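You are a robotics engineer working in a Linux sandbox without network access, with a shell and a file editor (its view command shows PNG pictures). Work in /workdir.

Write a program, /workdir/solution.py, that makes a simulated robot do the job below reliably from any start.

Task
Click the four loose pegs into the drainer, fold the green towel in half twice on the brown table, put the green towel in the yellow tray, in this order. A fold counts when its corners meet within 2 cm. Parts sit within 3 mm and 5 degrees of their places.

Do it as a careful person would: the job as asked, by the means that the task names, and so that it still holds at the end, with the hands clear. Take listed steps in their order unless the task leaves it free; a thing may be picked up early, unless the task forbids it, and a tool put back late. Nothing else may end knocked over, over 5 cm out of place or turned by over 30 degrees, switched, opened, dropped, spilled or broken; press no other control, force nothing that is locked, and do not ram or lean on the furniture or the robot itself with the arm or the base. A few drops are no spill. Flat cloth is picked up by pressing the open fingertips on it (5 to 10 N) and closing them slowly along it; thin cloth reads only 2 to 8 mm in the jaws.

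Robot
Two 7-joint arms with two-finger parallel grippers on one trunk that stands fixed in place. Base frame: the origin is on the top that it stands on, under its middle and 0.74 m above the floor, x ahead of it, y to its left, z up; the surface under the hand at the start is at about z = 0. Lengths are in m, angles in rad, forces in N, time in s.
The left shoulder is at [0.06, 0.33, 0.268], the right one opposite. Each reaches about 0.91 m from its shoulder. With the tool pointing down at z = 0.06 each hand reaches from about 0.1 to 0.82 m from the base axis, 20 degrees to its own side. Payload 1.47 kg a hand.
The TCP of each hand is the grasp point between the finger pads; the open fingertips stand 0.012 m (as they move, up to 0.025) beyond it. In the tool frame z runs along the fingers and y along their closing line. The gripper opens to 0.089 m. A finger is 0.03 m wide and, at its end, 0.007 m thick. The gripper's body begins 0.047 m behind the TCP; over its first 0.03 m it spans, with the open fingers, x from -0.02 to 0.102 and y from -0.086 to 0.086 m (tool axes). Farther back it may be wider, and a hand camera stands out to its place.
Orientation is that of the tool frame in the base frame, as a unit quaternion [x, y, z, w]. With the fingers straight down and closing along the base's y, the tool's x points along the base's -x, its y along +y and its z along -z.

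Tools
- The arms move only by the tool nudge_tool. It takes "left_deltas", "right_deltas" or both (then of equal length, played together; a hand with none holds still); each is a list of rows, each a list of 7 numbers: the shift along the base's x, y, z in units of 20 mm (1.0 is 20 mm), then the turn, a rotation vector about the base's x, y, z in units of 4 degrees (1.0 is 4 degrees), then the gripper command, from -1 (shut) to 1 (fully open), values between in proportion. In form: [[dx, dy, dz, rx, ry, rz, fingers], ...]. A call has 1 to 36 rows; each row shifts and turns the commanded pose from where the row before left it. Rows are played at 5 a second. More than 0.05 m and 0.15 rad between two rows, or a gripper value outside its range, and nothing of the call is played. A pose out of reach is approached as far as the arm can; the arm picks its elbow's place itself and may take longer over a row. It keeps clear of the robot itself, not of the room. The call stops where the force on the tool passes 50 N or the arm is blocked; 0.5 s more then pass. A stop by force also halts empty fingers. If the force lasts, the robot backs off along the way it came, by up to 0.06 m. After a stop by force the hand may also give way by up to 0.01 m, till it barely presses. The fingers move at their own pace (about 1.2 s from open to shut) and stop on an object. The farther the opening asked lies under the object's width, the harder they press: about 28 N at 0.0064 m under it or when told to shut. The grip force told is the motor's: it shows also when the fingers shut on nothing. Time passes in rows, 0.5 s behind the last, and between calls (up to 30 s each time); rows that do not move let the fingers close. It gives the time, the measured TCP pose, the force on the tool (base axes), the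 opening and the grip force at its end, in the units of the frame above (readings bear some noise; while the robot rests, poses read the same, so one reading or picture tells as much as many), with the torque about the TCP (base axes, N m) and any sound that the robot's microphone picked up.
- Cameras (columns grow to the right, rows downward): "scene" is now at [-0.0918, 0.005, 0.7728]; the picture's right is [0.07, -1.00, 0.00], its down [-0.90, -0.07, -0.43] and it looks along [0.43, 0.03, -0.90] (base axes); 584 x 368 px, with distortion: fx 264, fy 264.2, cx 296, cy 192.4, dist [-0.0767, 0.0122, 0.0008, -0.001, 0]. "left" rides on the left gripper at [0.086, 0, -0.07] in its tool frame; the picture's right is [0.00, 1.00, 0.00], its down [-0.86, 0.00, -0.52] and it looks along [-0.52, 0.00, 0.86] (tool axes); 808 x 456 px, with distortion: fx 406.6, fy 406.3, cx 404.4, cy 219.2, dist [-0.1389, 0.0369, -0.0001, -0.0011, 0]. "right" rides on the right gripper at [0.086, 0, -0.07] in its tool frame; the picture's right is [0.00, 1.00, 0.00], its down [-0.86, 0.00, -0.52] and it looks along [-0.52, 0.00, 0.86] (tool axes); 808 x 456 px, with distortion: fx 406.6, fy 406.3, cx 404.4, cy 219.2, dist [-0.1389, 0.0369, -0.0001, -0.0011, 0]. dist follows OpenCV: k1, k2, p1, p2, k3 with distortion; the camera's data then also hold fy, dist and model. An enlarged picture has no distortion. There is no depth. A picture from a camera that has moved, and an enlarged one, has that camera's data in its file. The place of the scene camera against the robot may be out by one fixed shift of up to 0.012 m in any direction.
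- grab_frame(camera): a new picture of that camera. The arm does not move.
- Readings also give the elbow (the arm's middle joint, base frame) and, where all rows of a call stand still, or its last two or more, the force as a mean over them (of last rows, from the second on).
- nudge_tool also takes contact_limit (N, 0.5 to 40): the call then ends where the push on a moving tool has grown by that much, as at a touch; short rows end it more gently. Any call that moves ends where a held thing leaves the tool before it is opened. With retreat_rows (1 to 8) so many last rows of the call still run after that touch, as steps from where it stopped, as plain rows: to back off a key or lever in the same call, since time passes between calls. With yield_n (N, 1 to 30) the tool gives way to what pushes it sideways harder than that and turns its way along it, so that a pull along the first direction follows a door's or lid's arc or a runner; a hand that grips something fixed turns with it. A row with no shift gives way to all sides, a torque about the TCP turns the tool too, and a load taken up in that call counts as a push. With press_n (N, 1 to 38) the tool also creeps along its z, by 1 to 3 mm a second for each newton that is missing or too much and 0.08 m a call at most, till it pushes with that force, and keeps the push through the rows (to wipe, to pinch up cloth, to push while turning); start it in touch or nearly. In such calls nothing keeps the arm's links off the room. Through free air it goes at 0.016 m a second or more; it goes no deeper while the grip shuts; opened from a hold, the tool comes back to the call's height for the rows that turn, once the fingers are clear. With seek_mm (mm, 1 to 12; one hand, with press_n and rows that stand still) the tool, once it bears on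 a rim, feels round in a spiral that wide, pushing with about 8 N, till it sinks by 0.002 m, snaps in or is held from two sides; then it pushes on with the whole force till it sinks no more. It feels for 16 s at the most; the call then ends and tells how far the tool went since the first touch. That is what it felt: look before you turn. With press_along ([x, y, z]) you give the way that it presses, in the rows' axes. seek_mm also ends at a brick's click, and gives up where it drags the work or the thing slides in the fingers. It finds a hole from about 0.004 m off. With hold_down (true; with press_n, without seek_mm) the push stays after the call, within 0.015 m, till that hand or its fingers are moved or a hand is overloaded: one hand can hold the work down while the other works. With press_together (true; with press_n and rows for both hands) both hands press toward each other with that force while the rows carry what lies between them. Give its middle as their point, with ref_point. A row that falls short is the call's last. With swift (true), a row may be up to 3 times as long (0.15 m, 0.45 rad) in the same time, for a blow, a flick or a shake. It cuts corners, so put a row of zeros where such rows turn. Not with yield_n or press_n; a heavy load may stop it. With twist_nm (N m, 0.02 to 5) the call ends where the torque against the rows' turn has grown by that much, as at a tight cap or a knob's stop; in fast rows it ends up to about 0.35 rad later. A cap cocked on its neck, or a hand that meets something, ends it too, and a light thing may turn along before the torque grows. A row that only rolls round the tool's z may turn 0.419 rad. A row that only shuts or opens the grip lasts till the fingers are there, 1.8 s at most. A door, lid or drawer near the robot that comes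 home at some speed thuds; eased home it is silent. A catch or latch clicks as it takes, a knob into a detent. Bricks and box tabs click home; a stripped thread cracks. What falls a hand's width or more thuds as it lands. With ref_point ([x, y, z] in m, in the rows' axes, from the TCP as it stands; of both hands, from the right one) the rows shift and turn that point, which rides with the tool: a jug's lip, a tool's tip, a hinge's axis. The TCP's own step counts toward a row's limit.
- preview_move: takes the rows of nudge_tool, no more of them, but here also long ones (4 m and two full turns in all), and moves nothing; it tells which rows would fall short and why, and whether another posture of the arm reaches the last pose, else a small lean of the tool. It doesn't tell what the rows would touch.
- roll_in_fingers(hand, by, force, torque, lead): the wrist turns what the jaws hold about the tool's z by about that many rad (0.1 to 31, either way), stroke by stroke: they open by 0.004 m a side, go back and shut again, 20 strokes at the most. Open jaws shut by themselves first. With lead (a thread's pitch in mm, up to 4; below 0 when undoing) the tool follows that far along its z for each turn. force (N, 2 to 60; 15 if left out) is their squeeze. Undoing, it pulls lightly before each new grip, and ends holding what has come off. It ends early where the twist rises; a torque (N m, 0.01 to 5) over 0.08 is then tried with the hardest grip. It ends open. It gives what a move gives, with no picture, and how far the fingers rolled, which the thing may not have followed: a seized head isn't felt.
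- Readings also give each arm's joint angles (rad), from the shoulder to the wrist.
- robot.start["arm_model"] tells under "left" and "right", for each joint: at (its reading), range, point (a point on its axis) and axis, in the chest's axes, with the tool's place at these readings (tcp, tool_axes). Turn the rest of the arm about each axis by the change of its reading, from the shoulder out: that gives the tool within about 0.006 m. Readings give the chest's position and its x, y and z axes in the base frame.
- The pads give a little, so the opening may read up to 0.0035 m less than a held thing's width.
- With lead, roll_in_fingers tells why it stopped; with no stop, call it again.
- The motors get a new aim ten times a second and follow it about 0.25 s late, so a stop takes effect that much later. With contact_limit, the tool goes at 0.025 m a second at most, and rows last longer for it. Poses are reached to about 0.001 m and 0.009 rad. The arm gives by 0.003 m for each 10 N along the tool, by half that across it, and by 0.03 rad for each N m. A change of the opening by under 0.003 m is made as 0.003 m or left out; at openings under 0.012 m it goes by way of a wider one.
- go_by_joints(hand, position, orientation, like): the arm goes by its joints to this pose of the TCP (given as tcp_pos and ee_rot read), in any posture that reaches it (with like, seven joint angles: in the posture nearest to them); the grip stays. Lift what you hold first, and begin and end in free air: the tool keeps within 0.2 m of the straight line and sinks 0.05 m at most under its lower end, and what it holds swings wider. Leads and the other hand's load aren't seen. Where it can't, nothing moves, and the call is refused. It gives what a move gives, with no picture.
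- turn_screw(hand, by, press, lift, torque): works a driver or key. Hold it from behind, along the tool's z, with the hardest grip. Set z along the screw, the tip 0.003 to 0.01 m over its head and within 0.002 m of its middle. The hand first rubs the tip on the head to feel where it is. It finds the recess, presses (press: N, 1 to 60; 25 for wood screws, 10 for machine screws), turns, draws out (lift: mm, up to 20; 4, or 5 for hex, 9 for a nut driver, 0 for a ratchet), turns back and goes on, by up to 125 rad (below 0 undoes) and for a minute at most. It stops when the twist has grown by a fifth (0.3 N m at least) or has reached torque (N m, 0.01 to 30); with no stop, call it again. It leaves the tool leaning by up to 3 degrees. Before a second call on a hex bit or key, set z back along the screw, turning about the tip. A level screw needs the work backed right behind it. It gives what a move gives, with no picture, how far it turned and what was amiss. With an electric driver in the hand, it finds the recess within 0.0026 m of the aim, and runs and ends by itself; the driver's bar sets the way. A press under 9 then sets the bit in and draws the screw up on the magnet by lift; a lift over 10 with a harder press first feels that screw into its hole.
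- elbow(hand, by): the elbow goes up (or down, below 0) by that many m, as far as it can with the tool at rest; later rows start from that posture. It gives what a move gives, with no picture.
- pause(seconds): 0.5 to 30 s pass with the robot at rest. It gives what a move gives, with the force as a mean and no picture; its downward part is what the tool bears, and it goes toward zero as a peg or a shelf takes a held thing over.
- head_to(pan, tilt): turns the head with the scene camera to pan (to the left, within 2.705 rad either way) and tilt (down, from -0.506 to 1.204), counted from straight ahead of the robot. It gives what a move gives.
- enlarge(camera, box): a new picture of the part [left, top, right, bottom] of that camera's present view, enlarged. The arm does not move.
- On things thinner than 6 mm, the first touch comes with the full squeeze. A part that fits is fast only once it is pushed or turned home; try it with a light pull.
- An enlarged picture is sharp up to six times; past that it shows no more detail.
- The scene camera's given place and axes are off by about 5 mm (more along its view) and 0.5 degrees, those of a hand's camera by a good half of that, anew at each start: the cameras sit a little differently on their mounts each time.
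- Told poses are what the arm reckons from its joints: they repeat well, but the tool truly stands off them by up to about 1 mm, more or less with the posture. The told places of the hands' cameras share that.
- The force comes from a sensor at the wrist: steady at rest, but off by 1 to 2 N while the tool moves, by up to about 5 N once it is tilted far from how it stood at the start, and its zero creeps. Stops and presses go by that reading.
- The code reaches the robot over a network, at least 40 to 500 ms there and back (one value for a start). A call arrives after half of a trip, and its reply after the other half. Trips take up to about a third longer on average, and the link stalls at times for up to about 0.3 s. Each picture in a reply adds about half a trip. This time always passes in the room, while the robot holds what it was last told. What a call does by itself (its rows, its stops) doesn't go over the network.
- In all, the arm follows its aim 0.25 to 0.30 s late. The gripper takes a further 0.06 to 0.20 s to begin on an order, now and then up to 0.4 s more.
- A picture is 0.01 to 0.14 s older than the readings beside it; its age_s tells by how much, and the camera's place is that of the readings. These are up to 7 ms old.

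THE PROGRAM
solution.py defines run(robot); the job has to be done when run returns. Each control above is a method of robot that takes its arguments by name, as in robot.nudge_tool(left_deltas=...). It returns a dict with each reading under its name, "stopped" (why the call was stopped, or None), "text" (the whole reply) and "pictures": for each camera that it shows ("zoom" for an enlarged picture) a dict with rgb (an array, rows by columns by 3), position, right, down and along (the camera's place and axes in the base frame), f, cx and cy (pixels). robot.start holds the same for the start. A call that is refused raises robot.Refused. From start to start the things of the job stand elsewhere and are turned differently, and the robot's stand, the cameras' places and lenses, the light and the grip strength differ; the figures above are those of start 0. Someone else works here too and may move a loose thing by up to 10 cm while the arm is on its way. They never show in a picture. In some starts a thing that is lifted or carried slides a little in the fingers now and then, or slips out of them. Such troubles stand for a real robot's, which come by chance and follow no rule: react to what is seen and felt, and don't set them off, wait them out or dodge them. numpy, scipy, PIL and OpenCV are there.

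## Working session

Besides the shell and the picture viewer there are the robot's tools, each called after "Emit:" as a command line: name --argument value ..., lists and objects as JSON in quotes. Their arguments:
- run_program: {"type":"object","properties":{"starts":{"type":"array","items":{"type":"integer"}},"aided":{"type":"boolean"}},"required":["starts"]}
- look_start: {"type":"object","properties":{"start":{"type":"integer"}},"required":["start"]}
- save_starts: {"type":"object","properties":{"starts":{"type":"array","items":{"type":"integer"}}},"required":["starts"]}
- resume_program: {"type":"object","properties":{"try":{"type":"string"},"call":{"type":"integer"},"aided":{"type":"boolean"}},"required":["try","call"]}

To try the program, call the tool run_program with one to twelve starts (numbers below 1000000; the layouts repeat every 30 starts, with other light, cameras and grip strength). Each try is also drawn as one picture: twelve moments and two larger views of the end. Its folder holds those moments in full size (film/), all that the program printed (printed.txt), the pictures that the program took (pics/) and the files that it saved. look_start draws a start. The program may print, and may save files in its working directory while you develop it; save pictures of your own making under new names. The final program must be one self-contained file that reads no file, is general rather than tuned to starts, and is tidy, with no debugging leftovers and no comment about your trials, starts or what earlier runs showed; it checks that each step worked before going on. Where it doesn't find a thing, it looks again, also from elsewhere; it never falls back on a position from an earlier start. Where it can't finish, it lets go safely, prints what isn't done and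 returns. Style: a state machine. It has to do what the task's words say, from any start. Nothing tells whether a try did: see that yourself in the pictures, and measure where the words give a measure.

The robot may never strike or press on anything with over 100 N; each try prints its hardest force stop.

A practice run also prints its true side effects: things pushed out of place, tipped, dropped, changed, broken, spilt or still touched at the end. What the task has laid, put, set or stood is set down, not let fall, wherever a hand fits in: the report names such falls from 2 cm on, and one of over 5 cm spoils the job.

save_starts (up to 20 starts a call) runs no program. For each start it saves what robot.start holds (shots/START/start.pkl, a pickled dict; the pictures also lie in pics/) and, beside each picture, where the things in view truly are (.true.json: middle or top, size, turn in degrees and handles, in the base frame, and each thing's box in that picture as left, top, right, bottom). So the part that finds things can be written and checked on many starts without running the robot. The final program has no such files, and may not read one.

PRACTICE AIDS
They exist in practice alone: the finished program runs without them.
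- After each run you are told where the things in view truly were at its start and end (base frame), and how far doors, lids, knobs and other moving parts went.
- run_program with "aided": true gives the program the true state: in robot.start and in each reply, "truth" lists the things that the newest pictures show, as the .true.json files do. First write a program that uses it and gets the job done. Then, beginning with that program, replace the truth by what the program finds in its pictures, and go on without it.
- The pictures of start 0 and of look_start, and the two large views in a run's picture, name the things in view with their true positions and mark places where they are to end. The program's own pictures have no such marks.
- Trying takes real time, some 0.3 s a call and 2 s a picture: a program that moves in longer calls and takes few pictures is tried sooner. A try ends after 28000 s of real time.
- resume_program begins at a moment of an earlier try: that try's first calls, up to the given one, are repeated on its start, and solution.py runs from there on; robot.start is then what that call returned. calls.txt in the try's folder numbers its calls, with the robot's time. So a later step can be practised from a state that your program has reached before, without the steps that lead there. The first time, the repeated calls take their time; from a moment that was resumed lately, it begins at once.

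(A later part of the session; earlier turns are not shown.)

```bash
cd /workdir; cat src/00_head.py src/10_camera.py src/20_motion.py
```

```text
"""Click four pegs into the drainer, spread and fold the towel twice, and lay it in the tray."""
import itertools
from collections import namedtuple
from functools import cached_property

import cv2
import numpy as np
from scipy import ndimage, optimize
from scipy.spatial.transform import Rotation

# ---------------------------------------------------------------- the robot (m, rad)
HANDS = ("left", "right")
SIDE = {"left": 1.0, "right": -1.0}
OTHER = {"left": "right", "right": "left"}
BASE = {hand: np.array([0.06, 0.33 * SIDE[hand]]) for hand in HANDS}
SHOULDER_Z = 0.268
WRIST_BACK, WRIST_ASIDE = 0.247, 0.076      # the wrist's middle, from the TCP
WRIST_RANGE = (0.155, 0.615)                # its comfortable distances from the shoulder
MAX_OPENING = 0.089
ROW_SHIFT, ROW_TURN, MAX_ROWS = 0.02, np.radians(4.0), 36
UP = np.array([0.0, 0.0, 1.0])


class Setback(Exception):
    """A step did not work; the state machine looks again and decides how to go on."""


class Slipped(Setback):
    """What was held has left the fingers."""


def wrap(angle):
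    return (angle + np.pi) % (2 * np.pi) - np.pi


def unit(vector):
    return np.asarray(vector, float) / np.maximum(np.linalg.norm(vector, axis=-1, keepdims=True), 1e-9)


def heading(vector):
    return np.arctan2(vector[1], vector[0])


def direction(angle):
    return np.stack([np.cos(angle), np.sin(angle)], -1)


def across(vector):
    return np.asarray(vector)[..., 1::-1] * (-1.0, 1.0)


def at(xy, z):
    xy = np.asarray(xy, float)[..., :2]
    return np.concatenate([xy, np.broadcast_to(z, xy.shape[:-1])[..., None]], -1)


def distance(a, b):
    return float(np.linalg.norm(np.asarray(a, float) - np.asarray(b, float)))
# ---------------------------------------------------------------- cameras
CAMERA_PLACE = np.array([0.086, 0.0, -0.07])
CAMERA_AXES = np.array([[0.0, 1.0, 0.0], [-0.8564, 0.0, -0.5163], [-0.5163, 0.0, 0.8564]])
MOUNT_SPREAD = np.array([0.0016, 0.0016, 0.004, 0.004, 0.004, 0.004])
# Edges of a fully open finger as its camera sees them (tool axes), with the number of points taken on each.
FINGER_EDGES = (((0.015, 0.0521, -0.002), (0.015, 0.0521, 0.0087), 8),
                ((0.015, 0.0511, 0.0107), (0.015, 0.0481, 0.0107), 4),
                ((0.011, 0.0445, 0.0105), (-0.011, 0.0445, 0.0105), 10),
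                ((-0.0145, 0.0445, 0.0065), (-0.0145, 0.0445, -0.016), 10))


class View:
    """A picture with its camera's geometry; shift and turn (base axes) correct the told place and axes."""

    def __init__(self, picture, shift=0.0, turn=np.eye(3)):
        self.rgb = np.ascontiguousarray(picture["rgb"], np.uint8)
        self.shift, self.turn = shift, turn
        self.axes = np.array([picture[key] for key in ("right", "down", "along")], float) @ turn.T
        self.position = np.array(picture["position"], float) + shift
        self.focal = np.array([picture["f"], picture.get("fy", picture["f"])], float)
        self.centre = np.array([picture["cx"], picture["cy"]], float)
        self.dist = np.array(picture.get("dist", np.zeros(5)), float)
        self.size = np.array(self.rgb.shape[1::-1])

    def _distort(self, xy):
        k1, k2, p1, p2, k3 = self.dist
        x, y = xy[..., 0], xy[..., 1]
        r2 = np.minimum(x * x + y * y, 3.0)
        gain = 1 + r2 * (k1 + r2 * (k2 + r2 * k3))
        return np.stack([x * gain + 2 * p1 * x * y + p2 * (r2 + 2 * x * x),
                         y * gain + p1 * (r2 + 2 * y * y) + 2 * p2 * x * y], -1)

    def project_local(self, local):
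        depth = np.maximum(local[..., 2:], 1e-4)
        return self._distort(local[..., :2] / depth) * self.focal + self.centre

    def project(self, points):
        return self.project_local((np.asarray(points, float) - self.position) @ self.axes.T)

    def rays(self, pixels):
        seen = (np.asarray(pixels, float) - self.centre) / self.focal
        xy = seen.copy()
        for _ in range(12):
            xy += seen - self._distort(xy)
        return np.concatenate([xy, np.ones_like(xy[..., :1])], -1) @ self.axes

    def on_level(self, pixels, z=0.0):
        """Where the pixels' rays meet the level z, as x and y."""
        rays = self.rays(pixels)
        return self.position[:2] + rays[..., :2] * (z - self.position[2]) / np.minimum(rays[..., 2:], -1e-3)

    def shows(self, pixels, margin=0.0):
        return np.all((pixels >= margin) & (pixels <= self.size - 1 - margin), -1)

    def sample(self, image, points, outside=0.0):
        return sample(image, self.project(points), outside)

    @cached_property
    def colours(self):
        """Red, green and blue, lightly smoothed."""
        return cv2.split(cv2.GaussianBlur(self.rgb.astype(np.float32), (0, 0), 0.8))

    @cached_property
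    def edge_tensor(self):
        tones = [16 * np.sqrt(plane + 4) for plane in self.colours]
        du = [cv2.Sobel(plane, -1, 1, 0, scale=0.125) for plane in tones]
        dv = [cv2.Sobel(plane, -1, 0, 1, scale=0.125) for plane in tones]
        return cv2.merge([sum(a * b for a, b in zip(*pair)) for pair in ((du, du), (du, dv), (dv, dv))])

    def edge_match(self, points, tangents):
        """From -1 to 1 for each point of an outline: how well the picture shows an edge that runs its way."""
        pixels = self.project(points)
        run = self.project(points + 1e-3 * tangents) - pixels
        u, v = np.moveaxis(run / (np.linalg.norm(run, axis=-1, keepdims=True) + 1e-9), -1, 0)
        uu, uv, vv = np.moveaxis(sample(self.edge_tensor, pixels), -1, 0)
        along = np.maximum(uu * u * u + 2 * uv * u * v + vv * v * v, 0)
        over, along = np.sqrt(np.maximum(uu + vv - along, 0)), np.sqrt(along)
        return (over - along) / (over + along + 7.0)


def hand_view(picture, tcp, mount):
    """A hand camera's picture, tied to the TCP's reading; mount corrects the camera in its own axes."""
    told = View(picture)
    place = tcp + (CAMERA_AXES @ CAMERA_PLACE + mount[:3]) @ told.axes
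    return View(picture, place - told.position, Rotation.from_rotvec(mount[3:] @ told.axes).as_matrix())


def find_mount(view):
    """How a hand's camera truly sits, from the outline of its open fingers; None if that is not clear."""
    starts, ways, sides = (np.array(part) for part in zip(*[
        ((np.add(a, share * np.subtract(b, a))) * (1, side, 1), np.subtract(b, a) * (1, side, 1), side)
        for side in (-1, 1) for a, b, count in FINGER_EDGES for share in np.linspace(0, 1, count)]))

    def project(points, scaled):
        mount = scaled * MOUNT_SPREAD
        local = (points - CAMERA_PLACE) @ CAMERA_AXES.T - mount[:3]
        return view.project_local(local @ Rotation.from_rotvec(mount[3:]).as_matrix())

    pixels = project(starts, np.zeros(6))
    tangents = project(starts + 0.01 * ways, np.zeros(6)) - pixels
    normals = tangents[:, ::-1] * (-1, 1) * (sides / np.linalg.norm(tangents, axis=1))[:, None]
    grey = cv2.GaussianBlur(view.rgb.mean(2).astype(np.float32), (0, 0), 1.0)

    def rise(image, places):
        return sample(image, places + normals) - sample(image, places - normals)

    shifts = np.array(list(itertools.product(range(-30, 31), repeat=2)))[:, None]
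    votes = np.clip(rise(np.log(grey + 25), pixels + shifts), -0.1, 0.15)
    for side in (-1, 1):
        pixels[sides == side] += shifts[votes[:, sides == side].sum(1).argmax(), 0]
    steps = np.arange(-4, 4.01, 0.1)[:, None] * np.ones(len(pixels))
    for _ in range(3):
        rises = rise(grey, pixels + steps[..., None] * normals)
        edges = pixels + np.average(steps, 0, np.maximum(rises - 0.5 * rises.max(0), 1e-9))[:, None] * normals
        clear = rises.max(0) > 3
        fit = optimize.least_squares(lambda m: np.r_[((project(starts, m) - edges) * normals).sum(1)[clear] / 0.6, m],
                                     np.zeros(6), loss="soft_l1")
        pixels = project(starts, fit.x)
    good = np.sum(np.abs(fit.fun[:-6]) < 1.5) > 0.62 * len(clear) and np.abs(fit.x).max() < 4.5
    return fit.x * MOUNT_SPREAD if good else None


def sample(image, pixels, outside=0.0):
    """Bilinear values of an image at any array of pixels."""
    flat = np.clip(pixels, -1e4, 1e4).reshape(-1, 2).astype(np.float32)
    count = len(flat)
    flat = np.resize(flat, (-(-count // 1024), 1024, 2))
    values = cv2.remap(image, flat, None, cv2.INTER_LINEAR, borderValue=(outside,) * 4)
    return values.reshape((-1,) + image.shape[2:])[:count].reshape(pixels.shape[:-1] + image.shape[2:])


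class Grid:
    """A map of part of the table: columns run along x, rows along y."""

    def __init__(self, low, high, step):
        self.low, self.step = np.array(low, float), step
        counts = np.ceil((np.array(high) - self.low) / step).astype(int) + 1
        self.xy = self.low + step * np.stack(np.meshgrid(np.arange(counts[0]), np.arange(counts[1])), -1)
        self.shape = self.xy.shape[:2]

    def level(self, z):
        return np.concatenate([self.xy, np.full(self.shape + (1,), z)], -1)

    def cell(self, xy):
        return (np.asarray(xy, float) - self.low) / self.step

    def place(self, cell):
        return self.low + self.step * np.asarray(cell, float)


def climb(score, start, steps, rounds=4, reach=2):
    """Maximises score (of an array of parameter sets) on ever finer grids; gives the parameters and their score."""
    best, steps = np.array(start, float), np.array(steps, float)
    for _ in range(rounds):
        trials = best + steps * np.array(list(itertools.product(range(-reach, reach + 1), repeat=len(best))))
        scores = score(trials)
        best, steps, reach = trials[scores.argmax()], steps / 2, min(reach, 2)
    return best, float(scores.max())


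def peaks(values, radius, count):
    """Cells (column, row) of the highest local maxima of a map."""
    rows, columns = np.nonzero((values == ndimage.maximum_filter(values, 2 * radius + 1)) & (values > 0))
    return np.stack([columns, rows], 1)[np.argsort(-values[rows, columns])[:count]]
# ---------------------------------------------------------------- moving the arms
class Pose(namedtuple("Pose", "p az lean", defaults=(np.zeros(2),))):
    """The TCP's place; az: where the hand's camera side points; lean: where to and how far the fingers slant."""

    def rotation(self):
        return slant(self.lean) * Rotation.from_euler("yz", [np.pi, self.az - np.pi])


def slant(lean):
    return Rotation.from_rotvec(at(-across(lean), 0.0))


def radial(hand, point):
    """Direction from the arm's base to a point."""
    return heading(np.asarray(point)[:2] - BASE[hand])


def lean_needed(hand, place):
    """The least outward lean (inward below zero) that keeps the wrist well within the arm's reach."""
    leans = np.radians(sorted(range(-26, 61, 2), key=abs))
    wrist = np.hypot(distance(place[:2], BASE[hand]) - WRIST_BACK * np.sin(leans) - WRIST_ASIDE * np.cos(leans),
                     place[2] - SHOULDER_Z + WRIST_BACK * np.cos(leans) - WRIST_ASIDE * np.sin(leans))
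    return leans[np.argmin(np.abs(wrist - np.clip(wrist, *WRIST_RANGE)))]


def easy(hand, place, az=None):
    """A pose at that place, as upright as the arm's reach allows; unless told, the camera points outward."""
    place, outward = np.asarray(place, float), radial(hand, place)
    return Pose(place, outward if az is None else az, lean_needed(hand, place) * direction(outward))


def unwound(hand, pose):
    """The same pose, its azimuth counted so that the last joint never has to pass its stop."""
    outward = radial(hand, pose.p)
    return pose._replace(az=outward + wrap(pose.az - outward))


def blend(a, b, share):
    return Pose(*(x + (y - x) * share for x, y in zip(a, b)))


def swing(hand, start, end, count=None):
    """Poses that lead from start to end round the arm's own base instead of across it."""
    first, turn = radial(hand, start.p), wrap(radial(hand, end.p) - radial(hand, start.p))
    count = count or int(abs(turn) / 0.45) + 1
    end, poses = unwound(hand, end), []
    for share in np.arange(1, count + 1) / count:
        reach = np.interp(share, (0, 1), [distance(pose.p[:2], BASE[hand]) for pose in (start, end)])
        pose = blend(start, end, share)
        poses.append(pose._replace(p=at(BASE[hand] + reach * direction(first + share * turn), pose.p[2])))
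    return poses


class Arms:
    """The robot's controls, with the newest readings kept."""

    def __init__(self, robot):
        self.robot = robot
        self.reading = robot.start
        self.heard = ""
        self.mount = {hand: np.zeros(6) for hand in HANDS}
        self.asked = {hand: 0.0 if self.squeeze(hand) > 3 else self.opening(hand) for hand in HANDS}

    def call(self, control, **arguments):
        try:
            reply = getattr(self.robot, control)(**arguments)
        except self.robot.Refused as refusal:
            raise Setback(f"{control} was refused: {refusal}") from None
        if "left_tcp_pos" in reply:
            self.reading = reply
        self.heard += str(reply.get("heard", ""))
        return reply

    # readings
    def place(self, hand):
        return np.array(self.reading[hand + "_tcp_pos"], float)

    def rotation(self, hand):
        return Rotation.from_quat(self.reading[hand + "_ee_rot"])

    def force(self, hand):
        return np.array(self.reading[hand + "_ft_force"], float)

    def opening(self, hand):
        return float(self.reading[hand + "_gripper_width"])

    def squeeze(self, hand):
        return float(self.reading[hand + "_grasp_force"])

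    def pose(self, hand):
        place, fingers = self.place(hand), self.rotation(hand).apply(UP)
        lean = unit(fingers[:2]) * np.arctan2(np.hypot(*fingers[:2]), -fingers[2])
        az = heading((slant(lean).inv() * self.rotation(hand)).apply((1.0, 0.0, 0.0)))
        wound = radial(hand, place) + SIDE[hand] * self.reading[hand + "_joint angles"][6]
        return Pose(place, wound + wrap(az - wound), lean)

    # pictures
    def picture(self, camera):
        return self.call("grab_frame", camera=camera)["pictures"][camera]

    def look(self, camera):
        picture = self.picture(camera)
        return hand_view(picture, self.place(camera), self.mount[camera]) if camera in HANDS else View(picture)

    def enlarge(self, camera, view, points, margin):
        """An enlarged picture of the part of the present view that holds the points."""
        pixels = view.project(points)
        low = np.clip(pixels.min(0) - margin, 0, view.size - 24)
        high = np.clip(pixels.max(0) + margin, low + 20, view.size - 1)
        reply = self.call("enlarge", camera=camera, box=[int(v) for v in (*low, *high)])
        return View(reply["pictures"]["zoom"], view.shift, view.turn)

    # moves
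    def _rows(self, ways, step):
        """Rows that take each hand through its poses, all hands in step."""
        tracks = {hand: [self.pose(hand)] for hand in ways}
        for stage in zip(*ways.values()):
            legs = {hand: (tracks[hand][-1], unwound(hand, pose)) for hand, pose in zip(ways, stage)}
            length = max(max(distance(a.p, b.p) / step, np.hypot(b.az - a.az, distance(a.lean, b.lean)) / (3.2 * step))
                         for a, b in legs.values())
            count = max(1, int(np.ceil(length - 0.02)))
            for hand, (a, b) in legs.items():
                tracks[hand] += [blend(a, b, k / count) for k in range(1, count + 1)]
        rows = {}
        for hand, track in tracks.items():
            turns = [self.rotation(hand)] + [pose.rotation() for pose in track[1:]]
            fingers = self.fingers(self.asked[hand])
            rows[hand] = [[*((b.p - a.p) / ROW_SHIFT), *((s * r.inv()).as_rotvec() / ROW_TURN), fingers]
                          for a, b, r, s in zip(track, track[1:], turns, turns[1:])]
        return rows

    @staticmethod
    def fingers(opening):
        return float(np.clip(2 * opening / MAX_OPENING - 1, -1, 1))

    def play(self, rows, **options):
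        """Plays rows; tells whether they ended at a touch that was asked for."""
        for first in range(0, len(next(iter(rows.values()))), MAX_ROWS):
            part = {hand + "_deltas": np.array(part[first:first + MAX_ROWS], float).tolist()
                    for hand, part in rows.items()}
            reply = self.call("nudge_tool", **part, **options)
            if reply["stopped"]:
                if "as much as was asked" in reply["stopped"]:
                    return True
                raise (Slipped if "left the tool" in reply["stopped"] else Setback)(reply["stopped"])
        return False

    def travel(self, ways, step=0.045, openings=None, slack=0.004, **options):
        """Moves one or both hands through lists of poses; tells whether a touch ended the move."""
        self.asked.update(openings or {})
        for _ in range(2):
            if self.play(self._rows(ways, step), **options):
                return True
            ways = {hand: way[-1:] for hand, way in ways.items() if distance(self.place(hand), way[-1].p) > slack}
            if not ways:
                return False
        raise Setback(f"the {' and '.join(ways)} hand fell short of its aim")

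    def go(self, hand, *poses, opening=None, **options):
        return self.travel({hand: poses}, openings=None if opening is None else {hand: opening}, **options)

    def swing_to(self, hand, pose, *then, **options):
        return self.go(hand, *swing(hand, self.pose(hand), pose), *then, **options)

    def press(self, hand, force, rows, shift=(0.0, 0.0), **options):
        """Pushes straight down with that force, meanwhile shifting sideways."""
        row = [*(np.asarray(shift) / rows / ROW_SHIFT), 0, 0, 0, 0, self.fingers(self.asked[hand])]
        self.play({hand: [row] * rows}, press_n=force, press_along=[0, 0, -1], **options)

    def shifted(self, hand, shift):
        pose = self.pose(hand)
        return pose._replace(p=pose.p + np.asarray(shift, float))

    def grip(self, openings):
        self.asked.update(openings)
        self.play({hand: [[0] * 6 + [self.fingers(opening)]] for hand, opening in openings.items()})

    def close_pressing(self, hand, opening):
        """Closes the fingers slowly while their tips press down."""
        widths = [*np.arange(self.asked[hand], max(0.0125, opening + 0.003), -0.007), opening]
        self.asked[hand] = opening
        self.play({hand: [[0] * 6 + [self.fingers(width)] for width in widths]}, press_n=8, press_along=[0, 0, -1])

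    def reachable(self, ways):
        """Asks the robot whether the hands can go through these poses from where they are."""
        rows = self._rows(ways, 0.3)
        try:
            reply = self.call("preview_move", **{hand + "_deltas": np.array(part).tolist() for hand, part in rows.items()})
        except Setback:
            return False
        return "fall short" not in reply["text"]

    def take_posture(self, hand, pose):
        """Goes to a pose by the joints, into the posture with the elbow straight up."""
        outward = radial(hand, pose.p)
        like = [-SIDE[hand] * outward, -0.5, 0.0, 2.1, 0.0, 1.4, SIDE[hand] * wrap(pose.az - outward)]
        reply = self.call("go_by_joints", hand=hand, position=pose.p.tolist(),
                          orientation=pose.rotation().as_quat().tolist(), like=like)
        if reply["stopped"]:
            raise Setback(reply["stopped"])
```

```bash
cd /workdir; cat src/30_things.py src/40_towel.py src/50_job.py
```

```text
# ---------------------------------------------------------------- finding the rigid things
TABLE_SIZE = np.array([0.69, 1.29])
TRAY_SIZE, TRAY_RIM, TRAY_FLOOR = np.array([0.26, 0.20]), 0.022, 0.004
PLATE_SIZE, PLATE_TOP = np.array([0.17, 0.115]), 0.012
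SOCKETS = np.array([(x, y) for x in (-0.056, 0.0, 0.056) for y in (-0.0288, 0.0288)])
SOCKET_RIM, SOCKET_RADIUS = 0.0315, 0.0095
BLOCK_SIZE, BLOCK_TOP = np.array([0.09, 0.09]), 0.02
SLOTS = np.array(list(itertools.product((-0.025, 0.025), repeat=2)))
PEG_LENGTH, PEG_STUB, COLLAR_RADIUS = 0.095, 0.014, 0.009
ROOM = ((-0.15, -0.95), (0.72, 0.95))


class Box(namedtuple("Box", "centre yaw size")):
    """A rectangle on the table."""

    def place(self, local):
        return self.centre + np.asarray(local) @ np.array([direction(self.yaw), across(direction(self.yaw))])

    def local(self, xy):
        return (np.asarray(xy)[..., :2] - self.centre) @ np.array([direction(self.yaw), across(direction(self.yaw))]).T

    def outside(self, xy):
        """How far points lie outside it; below zero inside."""
        over = np.abs(self.local(xy)) - self.size / 2
        return np.linalg.norm(np.maximum(over, 0), axis=-1) + np.minimum(over.max(-1), 0)


def placed(poses, points, tangents):
    """An outline given in a thing's own axes, at each of many poses (x, y, yaw)."""
    turns = Rotation.from_rotvec(poses[:, 2:] * UP).as_matrix().transpose(0, 2, 1)
    return points @ turns + at(poses[:, None, :2], 0.0), tangents @ turns


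def box_outline(size, z, count):
    shares = np.linspace(-0.42, 0.42, count)
    ways = [(side * np.eye(2)[k], np.eye(2)[1 - k]) for k in (0, 1) for side in (-0.5, 0.5)]
    return (np.array([at((out + share * way) * size, z) for out, way in ways for share in shares]),
            np.array([at(way, 0.0) for _, way in ways for _ in shares]))


def ring_outline(radius, z, count=12):
    spokes = direction(np.arange(count) * 2 * np.pi / count)
    return at(radius * spokes, z), at(across(spokes), 0.0)


def joined(outlines):
    return tuple(np.concatenate(part, -2) for part in zip(*outlines))


def outline_score(views, outline):
    return lambda poses: np.mean([view.edge_match(*placed(poses, *outline)).mean(-1) for view in views], 0)


def blueness(view):
    red, green, blue = view.colours
    return np.clip(((blue - (red + green) / 2) / (blue + red + 25) - 0.15) / 0.2, 0, 1)


def yellowness(view):
    red, green, blue = view.colours
    hue = (green - blue) / (np.abs(red - blue) + 5)
    return np.clip((hue - 0.6) / 0.1, 0, 1) * (hue < 1.15) * np.clip((green - blue - 45) / 30, 0, 1)


def evidence(views, measure, grid, z):
    return np.max([view.sample(measure(view), grid.level(z)) for view in views], 0)


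def best_match(values, grid, pattern, yaws):
    """The pose (x, y, yaw) at which a pattern, a function of a thing's own x and y, best matches a map."""
    reach = Grid((-0.2, -0.2), (0.2, 0.2), grid.step)
    found = []
    for yaw in yaws:
        kernel = pattern(Box(reach.xy.mean((0, 1)), yaw, None).local(reach.xy)).astype(np.float32)
        scores = cv2.filter2D(values, -1, kernel / kernel[kernel > 0].sum(), borderType=cv2.BORDER_CONSTANT)
        _, score, _, cell = cv2.minMaxLoc(scores)
        found.append((score, *grid.place(cell), yaw))
    return np.array(max(found)[1:]), max(found)[0]


def woodness(view):
    red, green, blue = view.colours
    return ((red > 1.15 * green) & (green > 1.05 * blue) & (red > 60)).astype(np.float32)


def find_table(views):
    """The table's outline: edges with wood on their inner side."""
    outline, within = box_outline(TABLE_SIZE, 0.0, 40), box_outline(TABLE_SIZE - 0.03, 0.0, 40)
    centre = np.zeros(3)
    for axis, low, high in ((1, -0.45, 0.45), (0, 0.0, 0.38), (1, -0.45, 0.45)):
        trials = np.tile(centre, (int((high - low) / 0.0015), 1))
        trials[:, axis] = np.linspace(low, high, len(trials))
        centre = trials[np.argmax(sum((view.edge_match(*placed(trials, *outline))
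                                       * view.sample(woodness(view), placed(trials, *within)[0])).mean(-1)
                                      for view in views))]
    return Box(centre[:2], 0.0, TABLE_SIZE)


def find_tray(views, table):
    grid = Grid(*ROOM, 0.005)
    yellow = evidence(views, yellowness, grid, 0.012) * (table.outside(grid.xy) < 0.02)

    def pattern(xy):
        outside = Box(np.zeros(2), 0.0, TRAY_SIZE).outside(xy)
        return (outside < 0) - 1.0 * ((outside > 0.005) & (outside < 0.03))

    pose, score = best_match(yellow, grid, pattern, np.radians(np.arange(0, 180, 4)))
    if score < 0.4:
        return None
    pose, _ = climb(outline_score(views, box_outline(TRAY_SIZE, TRAY_RIM, 12)), pose, (0.002, 0.002, 0.02), 2, 3)
    return Box(pose[:2], pose[2], TRAY_SIZE)


def socket_outline(middle=(0.0, 0.0)):
    points, tangents = joined([ring_outline(SOCKET_RADIUS, SOCKET_RIM), ring_outline(0.0052, SOCKET_RIM - 0.0015, 8),
                               ring_outline(SOCKET_RADIUS, PLATE_TOP, 8)])
    return points + at(middle, 0.0), tangents


def find_drainer(views, table):
    grid = Grid(*ROOM, 0.0025)
    blue = evidence(views, blueness, grid, 0.022) * (table.outside(grid.xy) < 0)

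    def pattern(xy):
        nearest = np.linalg.norm(xy[..., None, :] - SOCKETS, axis=-1).min(-1)
        return (nearest < 0.008) - 0.3 * ((nearest > 0.022) & (nearest < 0.03))

    pose, score = best_match(blue, grid, pattern, np.radians(np.arange(0, 180, 5)))
    if score < 0.3:
        return None
    return max((fit_drainer(views, Box(pose[:2] + step * direction(pose[2]), pose[2], PLATE_SIZE))
                for step in np.unique(SOCKETS[:, 0])), key=lambda found: found[1])[0]


def fit_drainer(views, near):
    """The drainer where it lies within a few mm of near, and how well it shows."""
    outline = joined([box_outline(PLATE_SIZE, PLATE_TOP, 16)] + [socket_outline(middle) for middle in SOCKETS])
    pose, score = climb(outline_score(views, outline), (*near.centre, near.yaw), (0.0015, 0.0015, 0.02), 3, 3)
    return Box(pose[:2], pose[2], PLATE_SIZE), score


def fit_socket(view, near):
    """The middle of an empty socket that lies within a few mm of near, and how well it shows."""
    score = outline_score([view], socket_outline())
    return climb(lambda xy: score(at(xy, 0.0)), near, (0.0006, 0.0006), 3, 8)


def peg_match(view, feet, axes=UP):
    """How well the view shows pegs with their collars' undersides at feet and their shafts along axes."""
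    feet, axes = (part[..., None, :] for part in np.broadcast_arrays(feet, axes))
    side = unit(np.cross(axes, view.position - feet))
    front = np.cross(side, axes)

    def arc(height, radius, half, count):
        angles = np.radians(np.linspace(-half, half, count))[:, None]
        return (feet + height * axes + radius * (np.cos(angles) * front + np.sin(angles) * side),
                np.cos(angles) * side - np.sin(angles) * front)

    heights = np.linspace(0.018, 0.088, 7)[:, None]
    shaft = [(feet + heights * axes + sign * (0.0066 - 0.009 * heights) * side, axes + 0 * heights) for sign in (-1, 1)]
    parts = shaft + [arc(PEG_LENGTH - 0.001, -0.0056, 105, 8), arc(0.004, COLLAR_RADIUS, 100, 6),
                     arc(0.0, COLLAR_RADIUS, 60, 4)]
    return view.edge_match(*joined(parts)).mean(-1)


def fit_peg(views, near, z, reach=0.004):
    """The place of an upright peg with its collar at height z, within reach of near, and how well it shows."""
    return climb(lambda xy: np.mean([peg_match(view, at(xy, z)) for view in views], 0), near,
                 (0.0008, 0.0008), 3, int(reach / 0.0008))


def find_block(view, table, drainer):
    """The peg block, the pegs in it (the clearest first) and how well it shows; bright peg tops lead to it."""
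    grid = Grid(*ROOM, 0.0015)
    top = view.sample(np.log(view.colours[2] + 20), grid.level(BLOCK_TOP + PEG_LENGTH), np.nan)
    spots = np.nan_to_num(cv2.GaussianBlur(top, (0, 0), 2) - cv2.GaussianBlur(top, (0, 0), 4.5))
    spots *= (table.outside(grid.xy) < 0) & (drainer.outside(grid.xy) > 0.01)
    leads = sorted((fit_peg([view], xy, BLOCK_TOP, 0.003) for xy in grid.place(peaks(spots, 5, 60))),
                   key=lambda lead: -lead[1])[:8]
    if not leads:
        return None, [], 0.0
    rim = outline_score([view], box_outline(BLOCK_SIZE, BLOCK_TOP, 10))
    hole, hole_run = ring_outline(0.0058, 0.0)

    def slots(poses):
        places = placed(poses, at(SLOTS, BLOCK_TOP), at(SLOTS, 0.0))[0]
        return peg_match(view, places), view.edge_match(places[..., None, :] + hole, hole_run).mean(-1)

    def score(poses):
        return 0.4 * rim(poses) + 0.6 * np.maximum(*slots(poses)).mean(-1)

    yaws = np.radians(np.arange(0, 360, 2.0))
    trials = np.concatenate([at(xy - np.linalg.norm(SLOTS[0]) * direction(yaws + np.pi / 4), yaws) for xy, _ in leads])
    pose, quality = climb(score, trials[score(trials).argmax()], (0.001, 0.001, 0.02), 3)
    block = Box(pose[:2], pose[2], BLOCK_SIZE)
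    filled, empty = (part[0] for part in slots(pose[None]))
    return block, [block.place(SLOTS[k]) for k in np.argsort(-filled) if filled[k] > max(empty[k], 0.15)], quality


def socket_freeness(views, middle):
    """From 0 to 1: how much of a socket's blue rim, which a peg's collar would cover, the best view shows."""
    rim = ring_outline(0.0055, SOCKET_RIM)[0] + at(middle, 0.0)
    return max(view.sample(blueness(view), rim).mean() for view in views)
# ---------------------------------------------------------------- seeing the towel
Corner = namedtuple("Corner", "tip inward flaw")     # flaw: how far from square it is, near its tip and farther in


def disc(radius):
    cells = int(round(radius))
    return cv2.getStructuringElement(cv2.MORPH_ELLIPSE, (2 * cells + 1, 2 * cells + 1))


class Cloth:
    """The towel's outline on the table as one view shows it: its green, and the pale stripes next to that."""

    def __init__(self, view, low, high, step=0.0015, z=0.002):
        self.grid = grid = Grid(low, high, step)
        pixels = view.project(grid.level(z))
        self.seen = view.shows(pixels, 1)
        red, green, blue = (sample(plane, pixels) for plane in view.colours)
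        tint = (green - red) / (green + red + 10)
        core = (tint > 0.06) & (green > 1.08 * blue) & (green > 22)
        core = cv2.morphologyEx(core.astype(np.uint8), cv2.MORPH_OPEN, disc(0.002 / step))
        beyond = cv2.distanceTransform(1 - core, cv2.DIST_L2, 3) * step
        wood = tint[(beyond < 0.06) & (tint < -0.06) & (blue > 0.35 * green)]
        pale = (tint > (0.52 * np.median(wood) if wood.size else -0.06)) & (blue > 0.52 * green) & (green > 45)
        mask = (core | (pale & (beyond < 0.016))).astype(np.uint8)
        mask = cv2.morphologyEx(cv2.morphologyEx(mask, cv2.MORPH_CLOSE, disc(0.002 / step)), cv2.MORPH_OPEN, disc(1))
        outline = max(cv2.findContours(mask, cv2.RETR_EXTERNAL, cv2.CHAIN_APPROX_NONE)[0], key=cv2.contourArea,
                      default=np.zeros((1, 1, 2), np.int32))
        self.mask = cv2.drawContours(np.zeros_like(mask), [outline], 0, 1, cv2.FILLED)
        self.cells = outline[:, 0]
        self.outline = grid.place(self.cells)
        self.area = self.mask.sum() * step ** 2

    def covers(self, xy):
        return sample(self.mask, self.grid.cell(xy)) > 0

    def middle(self, near, radius):
        """The middle of the cloth within radius of a place; None if there is little of it."""
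        within = np.linalg.norm(self.grid.xy - near, axis=-1) < radius
        covered = self.grid.xy[within & (self.mask > 0)]
        return covered.mean(0) if len(covered) > 0.15 * within.sum() else None

    def angles(self, radius):
        """At each point of the outline: the angle that the cloth fills within radius, and which way it lies."""
        kernel = disc(radius / self.grid.step).astype(np.float32)
        offsets = np.arange(len(kernel), dtype=np.float32) - len(kernel) // 2
        columns, rows = self.cells.T

        def summed(weights, image):
            return cv2.filter2D(image.astype(np.float32), -1, weights, borderType=cv2.BORDER_CONSTANT)[rows, columns]

        return (2 * np.pi * summed(kernel / kernel.sum(), self.mask | ~self.seen),
                np.arctan2(summed(kernel * offsets[:, None], self.mask), summed(kernel * offsets, self.mask)))

    def corners(self, radius=0.035, widest=np.radians(150)):
        """The outline's corners, the sharpest first."""
        (angles, inward), (tip_angles, _) = self.angles(radius), self.angles(0.012)
        found = []
        for k in np.argsort(angles):
            near = np.linalg.norm(self.outline - self.outline[k], axis=1) < 0.6 * radius
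            if angles[k] > widest:
                break
            if angles[k] <= angles[near].min() and all(distance(self.outline[k], c.tip) > 0.6 * radius for c in found):
                flaw = abs(angles[k] - 1.7) + abs(tip_angles[near].min() - 1.9)
                found.append(Corner(self.outline[k], float(inward[k]), float(flaw)))
        return found

    def box(self):
        """The smallest rectangle round the outline, its longer side first."""
        centre, size, angle = cv2.minAreaRect(self.outline.astype(np.float32))
        return Box(np.array(centre), np.radians(angle + 90 * (size[1] > size[0])), np.sort(size)[::-1])
# ---------------------------------------------------------------- the job: looking round
def lookout(hand, x=0.42, y=0.28):
    return Pose(np.array([x, y * SIDE[hand], 0.38]), 0.0, np.radians([12, 0]))


class Worker:
    """What all states share: the arms, what has been found, and looking round."""

    def __init__(self, robot):
        self.arms = Arms(robot)
        self.table = self.tray = self.drainer = self.block = self.head_view = None
        self.calibrated = set()

    def begin(self):
        for hand in sorted(HANDS, key=lambda hand: -abs(self.arms.place(hand)[1])):
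            self.arms.take_posture(hand, lookout(hand))
        self.arms.call("head_to", pan=0.0, tilt=1.12)
        return self.survey

    def calibrated_look(self, hand):
        """A picture with the fingers open, which also tells how the camera sits if that isn't known yet."""
        arms = self.arms
        picture = arms.picture(hand)
        mount = None if hand in self.calibrated else find_mount(View(picture))
        if mount is not None:
            arms.mount[hand] = mount
            self.calibrated.add(hand)
        return hand_view(picture, arms.place(hand), arms.mount[hand])

    def look_round(self, x=0.42, y=0.28):
        """Pictures of the whole table from both hands, with open and with shut fingers, and from the head."""
        arms = self.arms
        for hand in HANDS:
            if distance(arms.place(hand), lookout(hand, x, y).p) > 0.01 or arms.opening(hand) < 0.085:
                arms.swing_to(hand, lookout(hand, x, y), opening=MAX_OPENING)
        arms.grip({hand: MAX_OPENING for hand in HANDS})
        views = [self.calibrated_look(hand) for hand in HANDS]
        arms.grip({hand: 0.012 for hand in HANDS})
        return views + [arms.look(camera) for camera in (*HANDS, "scene")]

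    def note_drainer(self, drainer):
        """Keeps the drainer's pose, its sockets numbered as before."""
        if self.drainer is not None and abs(wrap(drainer.yaw - self.drainer.yaw)) > np.pi / 2:
            drainer = drainer._replace(yaw=drainer.yaw + np.pi)
        self.drainer = drainer

    def survey_things(self):
        """Finds the table and what stands on it, looking again from elsewhere if something is missed."""
        for spot in ((0.42, 0.28), (0.36, 0.17), (0.40, 0.38)):
            views = self.look_round(*spot)
            self.table = self.table or find_table(views)
            tray, drainer = find_tray(views, self.table), find_drainer(views[:-1], self.table)
            if tray and drainer:
                self.tray, self.head_view = tray, views[-1]
                self.note_drainer(drainer)
                return views
        raise Setback("the tray or the drainer was not found")
```

```bash
cd /workdir; cat src/55_pegs.py src/58_room.py
```

```text
# ---------------------------------------------------------------- the job: the pegs
PEG_GRIP = 0.092            # TCP above the collar's underside: the top is held, the hand clears other pegs
CARRY_Z, PEG_OPENING = 0.26, 0.03
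PEG_LEANS, PEG_TURNS = np.radians([-15, -7, 0]), np.radians([0, 25, -25, 50, -50, 75, -75, 100, -100])


class PegWorker(Worker):
    """The states that take the pegs from the block and click them into the drainer."""

    def __init__(self, robot):
        super().__init__(robot)
        self.free_sockets = None
        self.hand, self.lean, self.turn = None, PEG_LEANS[0], 0.0

    def over(self, xy, z, outward=0.0):
        """The peg hand above a place; with no turn its camera is on the far side from the arm's base."""
        az = radial(self.hand, xy) + self.turn
        return Pose(at(xy + outward * direction(az), z), az, self.lean * direction(az))

    def choose_attitude(self, way, leans=None, turns=PEG_TURNS):
        """Sets the first lean and turn with which the hand can go the way."""
        for self.turn, self.lean in itertools.product(turns, [self.lean] if leans is None else leans):
            poses = way()
            if self.arms.reachable({self.hand: swing(self.hand, self.arms.pose(self.hand), poses[0]) + poses[1:]}):
                return poses
        raise Setback("the hand cannot get there")

    def view_from_above(self, xy, z, outward, leans=None, **options):
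        self.arms.swing_to(self.hand, *self.choose_attitude(lambda: [self.over(xy, z, outward)], leans), **options)

    def survey(self):
        views = self.survey_things()
        block, pegs, quality = max((find_block(view, self.table, self.drainer) for view in views),
                                   key=lambda found: found[2])
        if quality < 0.25 or not pegs:
            raise Setback("no peg was found")
        self.block = block
        self.hand = min(HANDS, key=lambda hand: max(distance(BASE[hand], box.centre) for box in (block, self.drainer)))
        return self.fetch_peg if self.free_sockets is not None else self.count_sockets

    def count_sockets(self):
        views = []
        for outward in (0.10, 0.05):
            self.view_from_above(self.drainer.centre, CARRY_Z, outward, PEG_LEANS, opening=MAX_OPENING)
            views.append(self.calibrated_look(self.hand))
        self.follow_drainer(views)
        freeness = [socket_freeness(views, middle) for middle in self.drainer.place(SOCKETS)]
        note("freeness", np.round(freeness, 2))
        self.free_sockets = [k for k, value in enumerate(freeness) if value > 0.5]
        return self.fetch_peg

    def follow_drainer(self, views):
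        """Finds the drainer afresh in close pictures; it may have been moved."""
        drainer, score = fit_drainer(views, self.drainer)
        note("drainer", score, drainer.centre - self.drainer.centre)
        if score < 0.2:
            drainer = find_drainer(views, self.table) or find_drainer([self.arms.look("scene")], self.table)
        if drainer is None:
            raise Setback("the drainer was not found")
        self.note_drainer(drainer)

    def fetch_peg(self):
        arms, hand = self.arms, self.hand
        if not self.free_sockets:
            return self.pegs_done
        self.view_from_above(self.block.centre, 0.21, 0.04, PEG_LEANS, opening=MAX_OPENING)
        block, pegs, quality = find_block(arms.look(hand), self.table, self.drainer)
        note("block", quality, len(pegs))
        if quality < 0.25 or not pegs:
            raise Setback("the block is no longer where it was")
        self.block, peg = block, pegs[0]
        nearest = min(distance(socket, BASE[hand]) for socket in self.drainer.place(SOCKETS[self.free_sockets]))
        arms.asked[hand] = PEG_OPENING
        self.choose_attitude(lambda: [self.over(peg, z) for z in (0.165, BLOCK_TOP + PEG_GRIP - 0.012, CARRY_Z)],
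                             PEG_LEANS[:1] if nearest < 0.19 else PEG_LEANS)
        arms.go(hand, self.over(peg, 0.165), step=0.02)
        peg, score = fit_peg([arms.look(hand)], peg, BLOCK_TOP)
        note("peg", peg, score, np.degrees(self.lean))
        if score < 0.25:
            return self.again(self.fetch_peg, "the peg is no longer where it was")
        if arms.go(hand, self.over(peg, 0.15), self.over(peg, BLOCK_TOP + PEG_GRIP), contact_limit=6):
            raise Setback("the fingers met something above the peg")
        arms.grip({hand: 0.0})
        if not self.holds_peg():
            raise Setback("the fingers missed the peg")
        arms.go(hand, self.over(peg, 0.14), step=0.012)
        arms.go(hand, self.over(peg, CARRY_Z), step=0.03)
        return self.seat_peg

    def holds_peg(self):
        return 0.008 < self.arms.opening(self.hand) < 0.016

    def seat_peg(self):
        arms, hand = self.arms, self.hand
        self.view_from_above(self.drainer.centre, CARRY_Z, 0.07, step=0.035)
        self.follow_drainer([arms.look(hand)])
        socket = self.drainer.place(SOCKETS[self.free_sockets[0]])
        others = np.delete(self.drainer.place(SOCKETS), self.free_sockets, 0) - socket
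        sights = direction(radial(hand, socket) + PEG_TURNS)
        hidden = np.any((sights @ others.T > 0) & (sights @ others.T < 0.085) & (np.abs(across(sights) @ others.T) < 0.02), 1)
        way = self.choose_attitude(lambda: [self.over(socket, z) for z in (CARRY_Z, 0.165, 0.112)],
                                   turns=PEG_TURNS[~hidden])
        arms.go(hand, *way[:2], step=0.03)
        if not self.holds_peg():
            raise Setback("the peg slipped out")
        view = arms.look(hand)
        socket, score = fit_socket(view, socket)
        tcp = arms.place(hand)
        (hang,), _ = climb(lambda hangs: peg_match(view, tcp - hangs * UP), (PEG_GRIP + 0.01,), (0.001,), 3, 15)
        seated = SOCKET_RIM + hang
        note("socket", socket, score, "held", hang, np.degrees(self.turn))
        if score < 0.25:
            arms.go(hand, self.over(tcp[:2], CARRY_Z))
            return self.again(self.seat_peg, "the socket is no longer where it was")
        arms.go(hand, self.over(socket, 0.16), self.over(socket, seated), contact_limit=4)
        arms.heard = ""
        arms.press(hand, 8, 5)
        note("first", arms.place(hand) - at(socket, seated), arms.heard)
        if arms.place(hand)[2] > seated + 0.01:
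            arms.press(hand, 10, 4, seek_mm=6)
            socket = arms.place(hand)[:2]
            note("seek", arms.place(hand) - at(socket, seated), arms.heard, arms.reading["text"][:200])
        shifted = np.zeros(2)
        for force in (17, 24, 30):
            if "snap" in arms.heard:
                break
            drift = socket - arms.place(hand)[:2]
            arms.press(hand, force, 7, drift)
            shifted += drift
            note("press", force, arms.place(hand) - at(socket, seated), arms.heard)
        clicked = "snap" in arms.heard
        arms.press(hand, 1.5, 5, -shifted)
        note("relief", arms.place(hand) - at(socket, seated), arms.force(hand))
        if not clicked:
            raise Setback("the peg did not click")
        self.free_sockets.pop(0)
        arms.grip({hand: PEG_OPENING})
        arms.go(hand, arms.shifted(hand, 0.09 * UP), step=0.03)
        return self.fetch_peg
# ---------------------------------------------------------------- the job: room for the towel
CLEAR_Z = 0.19              # at this height the fingers clear the drainer's pegs
PATCH = np.array([0.28, 0.45])      # the free table that the towel needs
RIM_GRIP_Z, RIM_OPENING = 0.036, 0.026


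def spread_over(box):
    return box.place(box.size * np.array(list(itertools.product(np.linspace(-0.5, 0.5, 13), repeat=2))))


class RoomMaker(Worker):
    """Chooses a free patch of table for the towel; slides the tray out of it and, later, back."""

    def __init__(self, robot):
        super().__init__(robot)
        self.far = self.mid = self.tray_home = None

    def spot(self, ahead, left, z):
        """A place counted from the middle of the patch's far edge."""
        return np.array([self.far + ahead, self.mid + left, z])

    def park(self, *hands):
        """Takes empty hands up and out of the head's view of the patch."""
        arms = self.arms
        rests = {hand: easy(hand, (0.36, SIDE[hand] * max(SIDE[hand] * self.mid + 0.38, 0.22), 0.26), 0.0) for hand in hands}
        ways = {hand: self.route(hand, rest) for hand, rest in rests.items() if distance(arms.place(hand), rest.p) > 0.01}
        if ways:
            arms.travel(ways)
        for hand in hands:
            if abs(arms.reading[hand + "_joint angles"][2]) > 0.5:
                note("posture", hand, arms.reading[hand + "_joint angles"])
                arms.take_posture(hand, rests[hand])

    def route(self, hand, goal):
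        """A way over everything that stands on the table, to a pose or, if that is low, to above it."""
        start, end = (pose if pose.p[2] > CLEAR_Z else easy(hand, at(pose.p, CLEAR_Z), pose.az)
                      for pose in (self.arms.pose(hand), goal))
        return [start] + swing(hand, start, end, 4)

    def tray_hand(self):
        return "left" if self.tray.centre[1] > self.drainer.centre[1] else "right"

    def tray_place(self, patch):
        """The nearest place for the tray that is outside the patch and handy for its arm; or None."""
        base, outline = BASE[self.tray_hand()], spread_over(self.tray)
        shifts = sorted(itertools.product(np.arange(0, 0.16, 0.015), SIDE[self.tray_hand()] * np.arange(0, 0.36, 0.015)),
                        key=lambda shift: np.hypot(*shift))
        for shift in np.array(shifts):
            moved = self.tray._replace(centre=self.tray.centre + shift)
            if (patch.outside(outline + shift).min() > 0 and distance(moved.centre, base) > 0.268
                    and self.table.outside(outline + shift).max() < 0.03
                    and (not shift.any() or moved.outside(base) > 0.085)):
                return moved
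        return None

    def make_room(self):
        self.far = min(self.table.centre[0] + TABLE_SIZE[0] / 2 - 0.045, 0.44)
        fixed = np.concatenate([spread_over(box) for box in (self.drainer, self.block)])
        plans = []
        for mid in np.arange(-0.33, 0.335, 0.01):
            patch = Box(np.array([self.far - 0.11, mid]), 0.0, PATCH)
            between = (mid - self.drainer.centre[1]) * SIDE[self.tray_hand()] > 0
            place = between and patch.outside(fixed).min() > 0 and self.tray_place(patch)
            if place:
                slide = distance(place.centre, self.tray.centre)
                plans.append((abs(mid) + 0.3 * slide + 0.08 * (slide > 0), mid, place))
        if not plans:
            raise Setback("there is no room for the towel")
        _, self.mid, place = min(plans, key=lambda plan: plan[0])
        note("plan", self.far, self.mid, "tray", self.tray.centre, "->", place.centre)
        if distance(place.centre, self.tray.centre) > 0:
            self.tray_home = self.tray_home or self.tray
            self.slide_tray(place.centre)
        return self.take_corner

    def look_at_tray(self):
        """Finds the tray afresh with the hand's camera; gives the view."""
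        hand = self.tray_hand()
        for outward in (0.08, 0.14):
            place = self.tray.centre + outward * direction(radial(hand, self.tray.centre))
            place[1] = np.clip(place[1], *(self.table.centre[1] + np.array([-0.55, 0.55])))
            self.arms.go(hand, *self.route(hand, easy(hand, at(place, 0.33))), opening=MAX_OPENING)
            view = self.arms.look(hand)
            tray = find_tray([view], self.table)
            if tray:
                self.tray = tray
                return view
        raise Setback("the tray is no longer where it was")

    def slide_tray(self, goal):
        """Takes the tray by its rim, where the towel is not in the way, and slides it to the goal."""
        arms, hand = self.arms, self.tray_hand()
        view = self.look_at_tray()
        shift = goal - self.tray.centre
        way = [np.zeros(2), shift * ((1, 0) if shift[0] > 0 else (0, 1)), shift]
        towel = Cloth(view, self.tray.centre - 0.24, self.tray.centre + 0.24, 0.002, z=0.012)
        grips = []
        for axis, sign, share, turn in itertools.product((0, 1), (-1, 1), (-0.25, 0.0, 0.25), (-1, 1)):
            xy = self.tray.place((TRAY_SIZE - 0.004) * np.roll((sign / 2, share), axis))
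            az = self.tray.yaw + (axis + turn) * np.pi / 2
            reaches = [distance(xy + step, BASE[hand]) for step in way]
            twist = max(abs(wrap(az - radial(hand, xy + step))) for step in way)
            ends = [Box(xy + step, az, None).place([(0.105, 0.0), (0.0, 0.07), (0.0, -0.07)]) for step in way]
            if 0.225 < min(reaches) and max(reaches) < 0.66 and twist < 2.1 and self.has_room(np.concatenate(ends)):
                free = np.linalg.norm(towel.outline - xy, axis=1).min() * (-1 if towel.covers(xy) else 1)
                grips.append((min(free, 0.04) - 0.01 * abs(share) - 0.002 * twist, xy, az))
        if not grips:
            raise Setback("the tray's rim cannot be reached")
        _, xy, az = max(grips, key=lambda grip: grip[0])
        arms.go(hand, easy(hand, at(xy, 0.15), az), Pose(at(xy, 0.06), az), opening=RIM_OPENING)
        if arms.go(hand, Pose(at(xy, RIM_GRIP_Z), az), contact_limit=5):
            raise Setback("the fingers met something at the tray's rim")
        arms.grip({hand: 0.0})
        note("rim", xy, az, arms.opening(hand), arms.force(hand))
        if not 0.0005 < arms.opening(hand) < 0.008:
            raise Setback("the fingers missed the tray's rim")
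        arms.go(hand, *(Pose(at(xy + step, RIM_GRIP_Z + 0.001), az) for step in way[1:]), step=0.012)
        note("slid", arms.force(hand))
        arms.grip({hand: RIM_OPENING})
        arms.go(hand, arms.shifted(hand, 0.1 * UP), step=0.03)
        self.tray = self.tray._replace(centre=goal)
        self.look_at_tray()
        note("tray now", self.tray.centre - goal, self.tray.yaw)
        if distance(self.tray.centre, goal) > 0.02:
            raise Setback("the tray did not follow")

    def has_room(self, points):
        """Whether parts of a low hand may be there: clear of the drainer and of walls behind the table."""
        return (self.drainer.outside(points).min() > 0 and points[:, 0].max() < 0.59
                and np.abs(points[:, 1] - self.table.centre[1]).max() < TABLE_SIZE[1] / 2)
```

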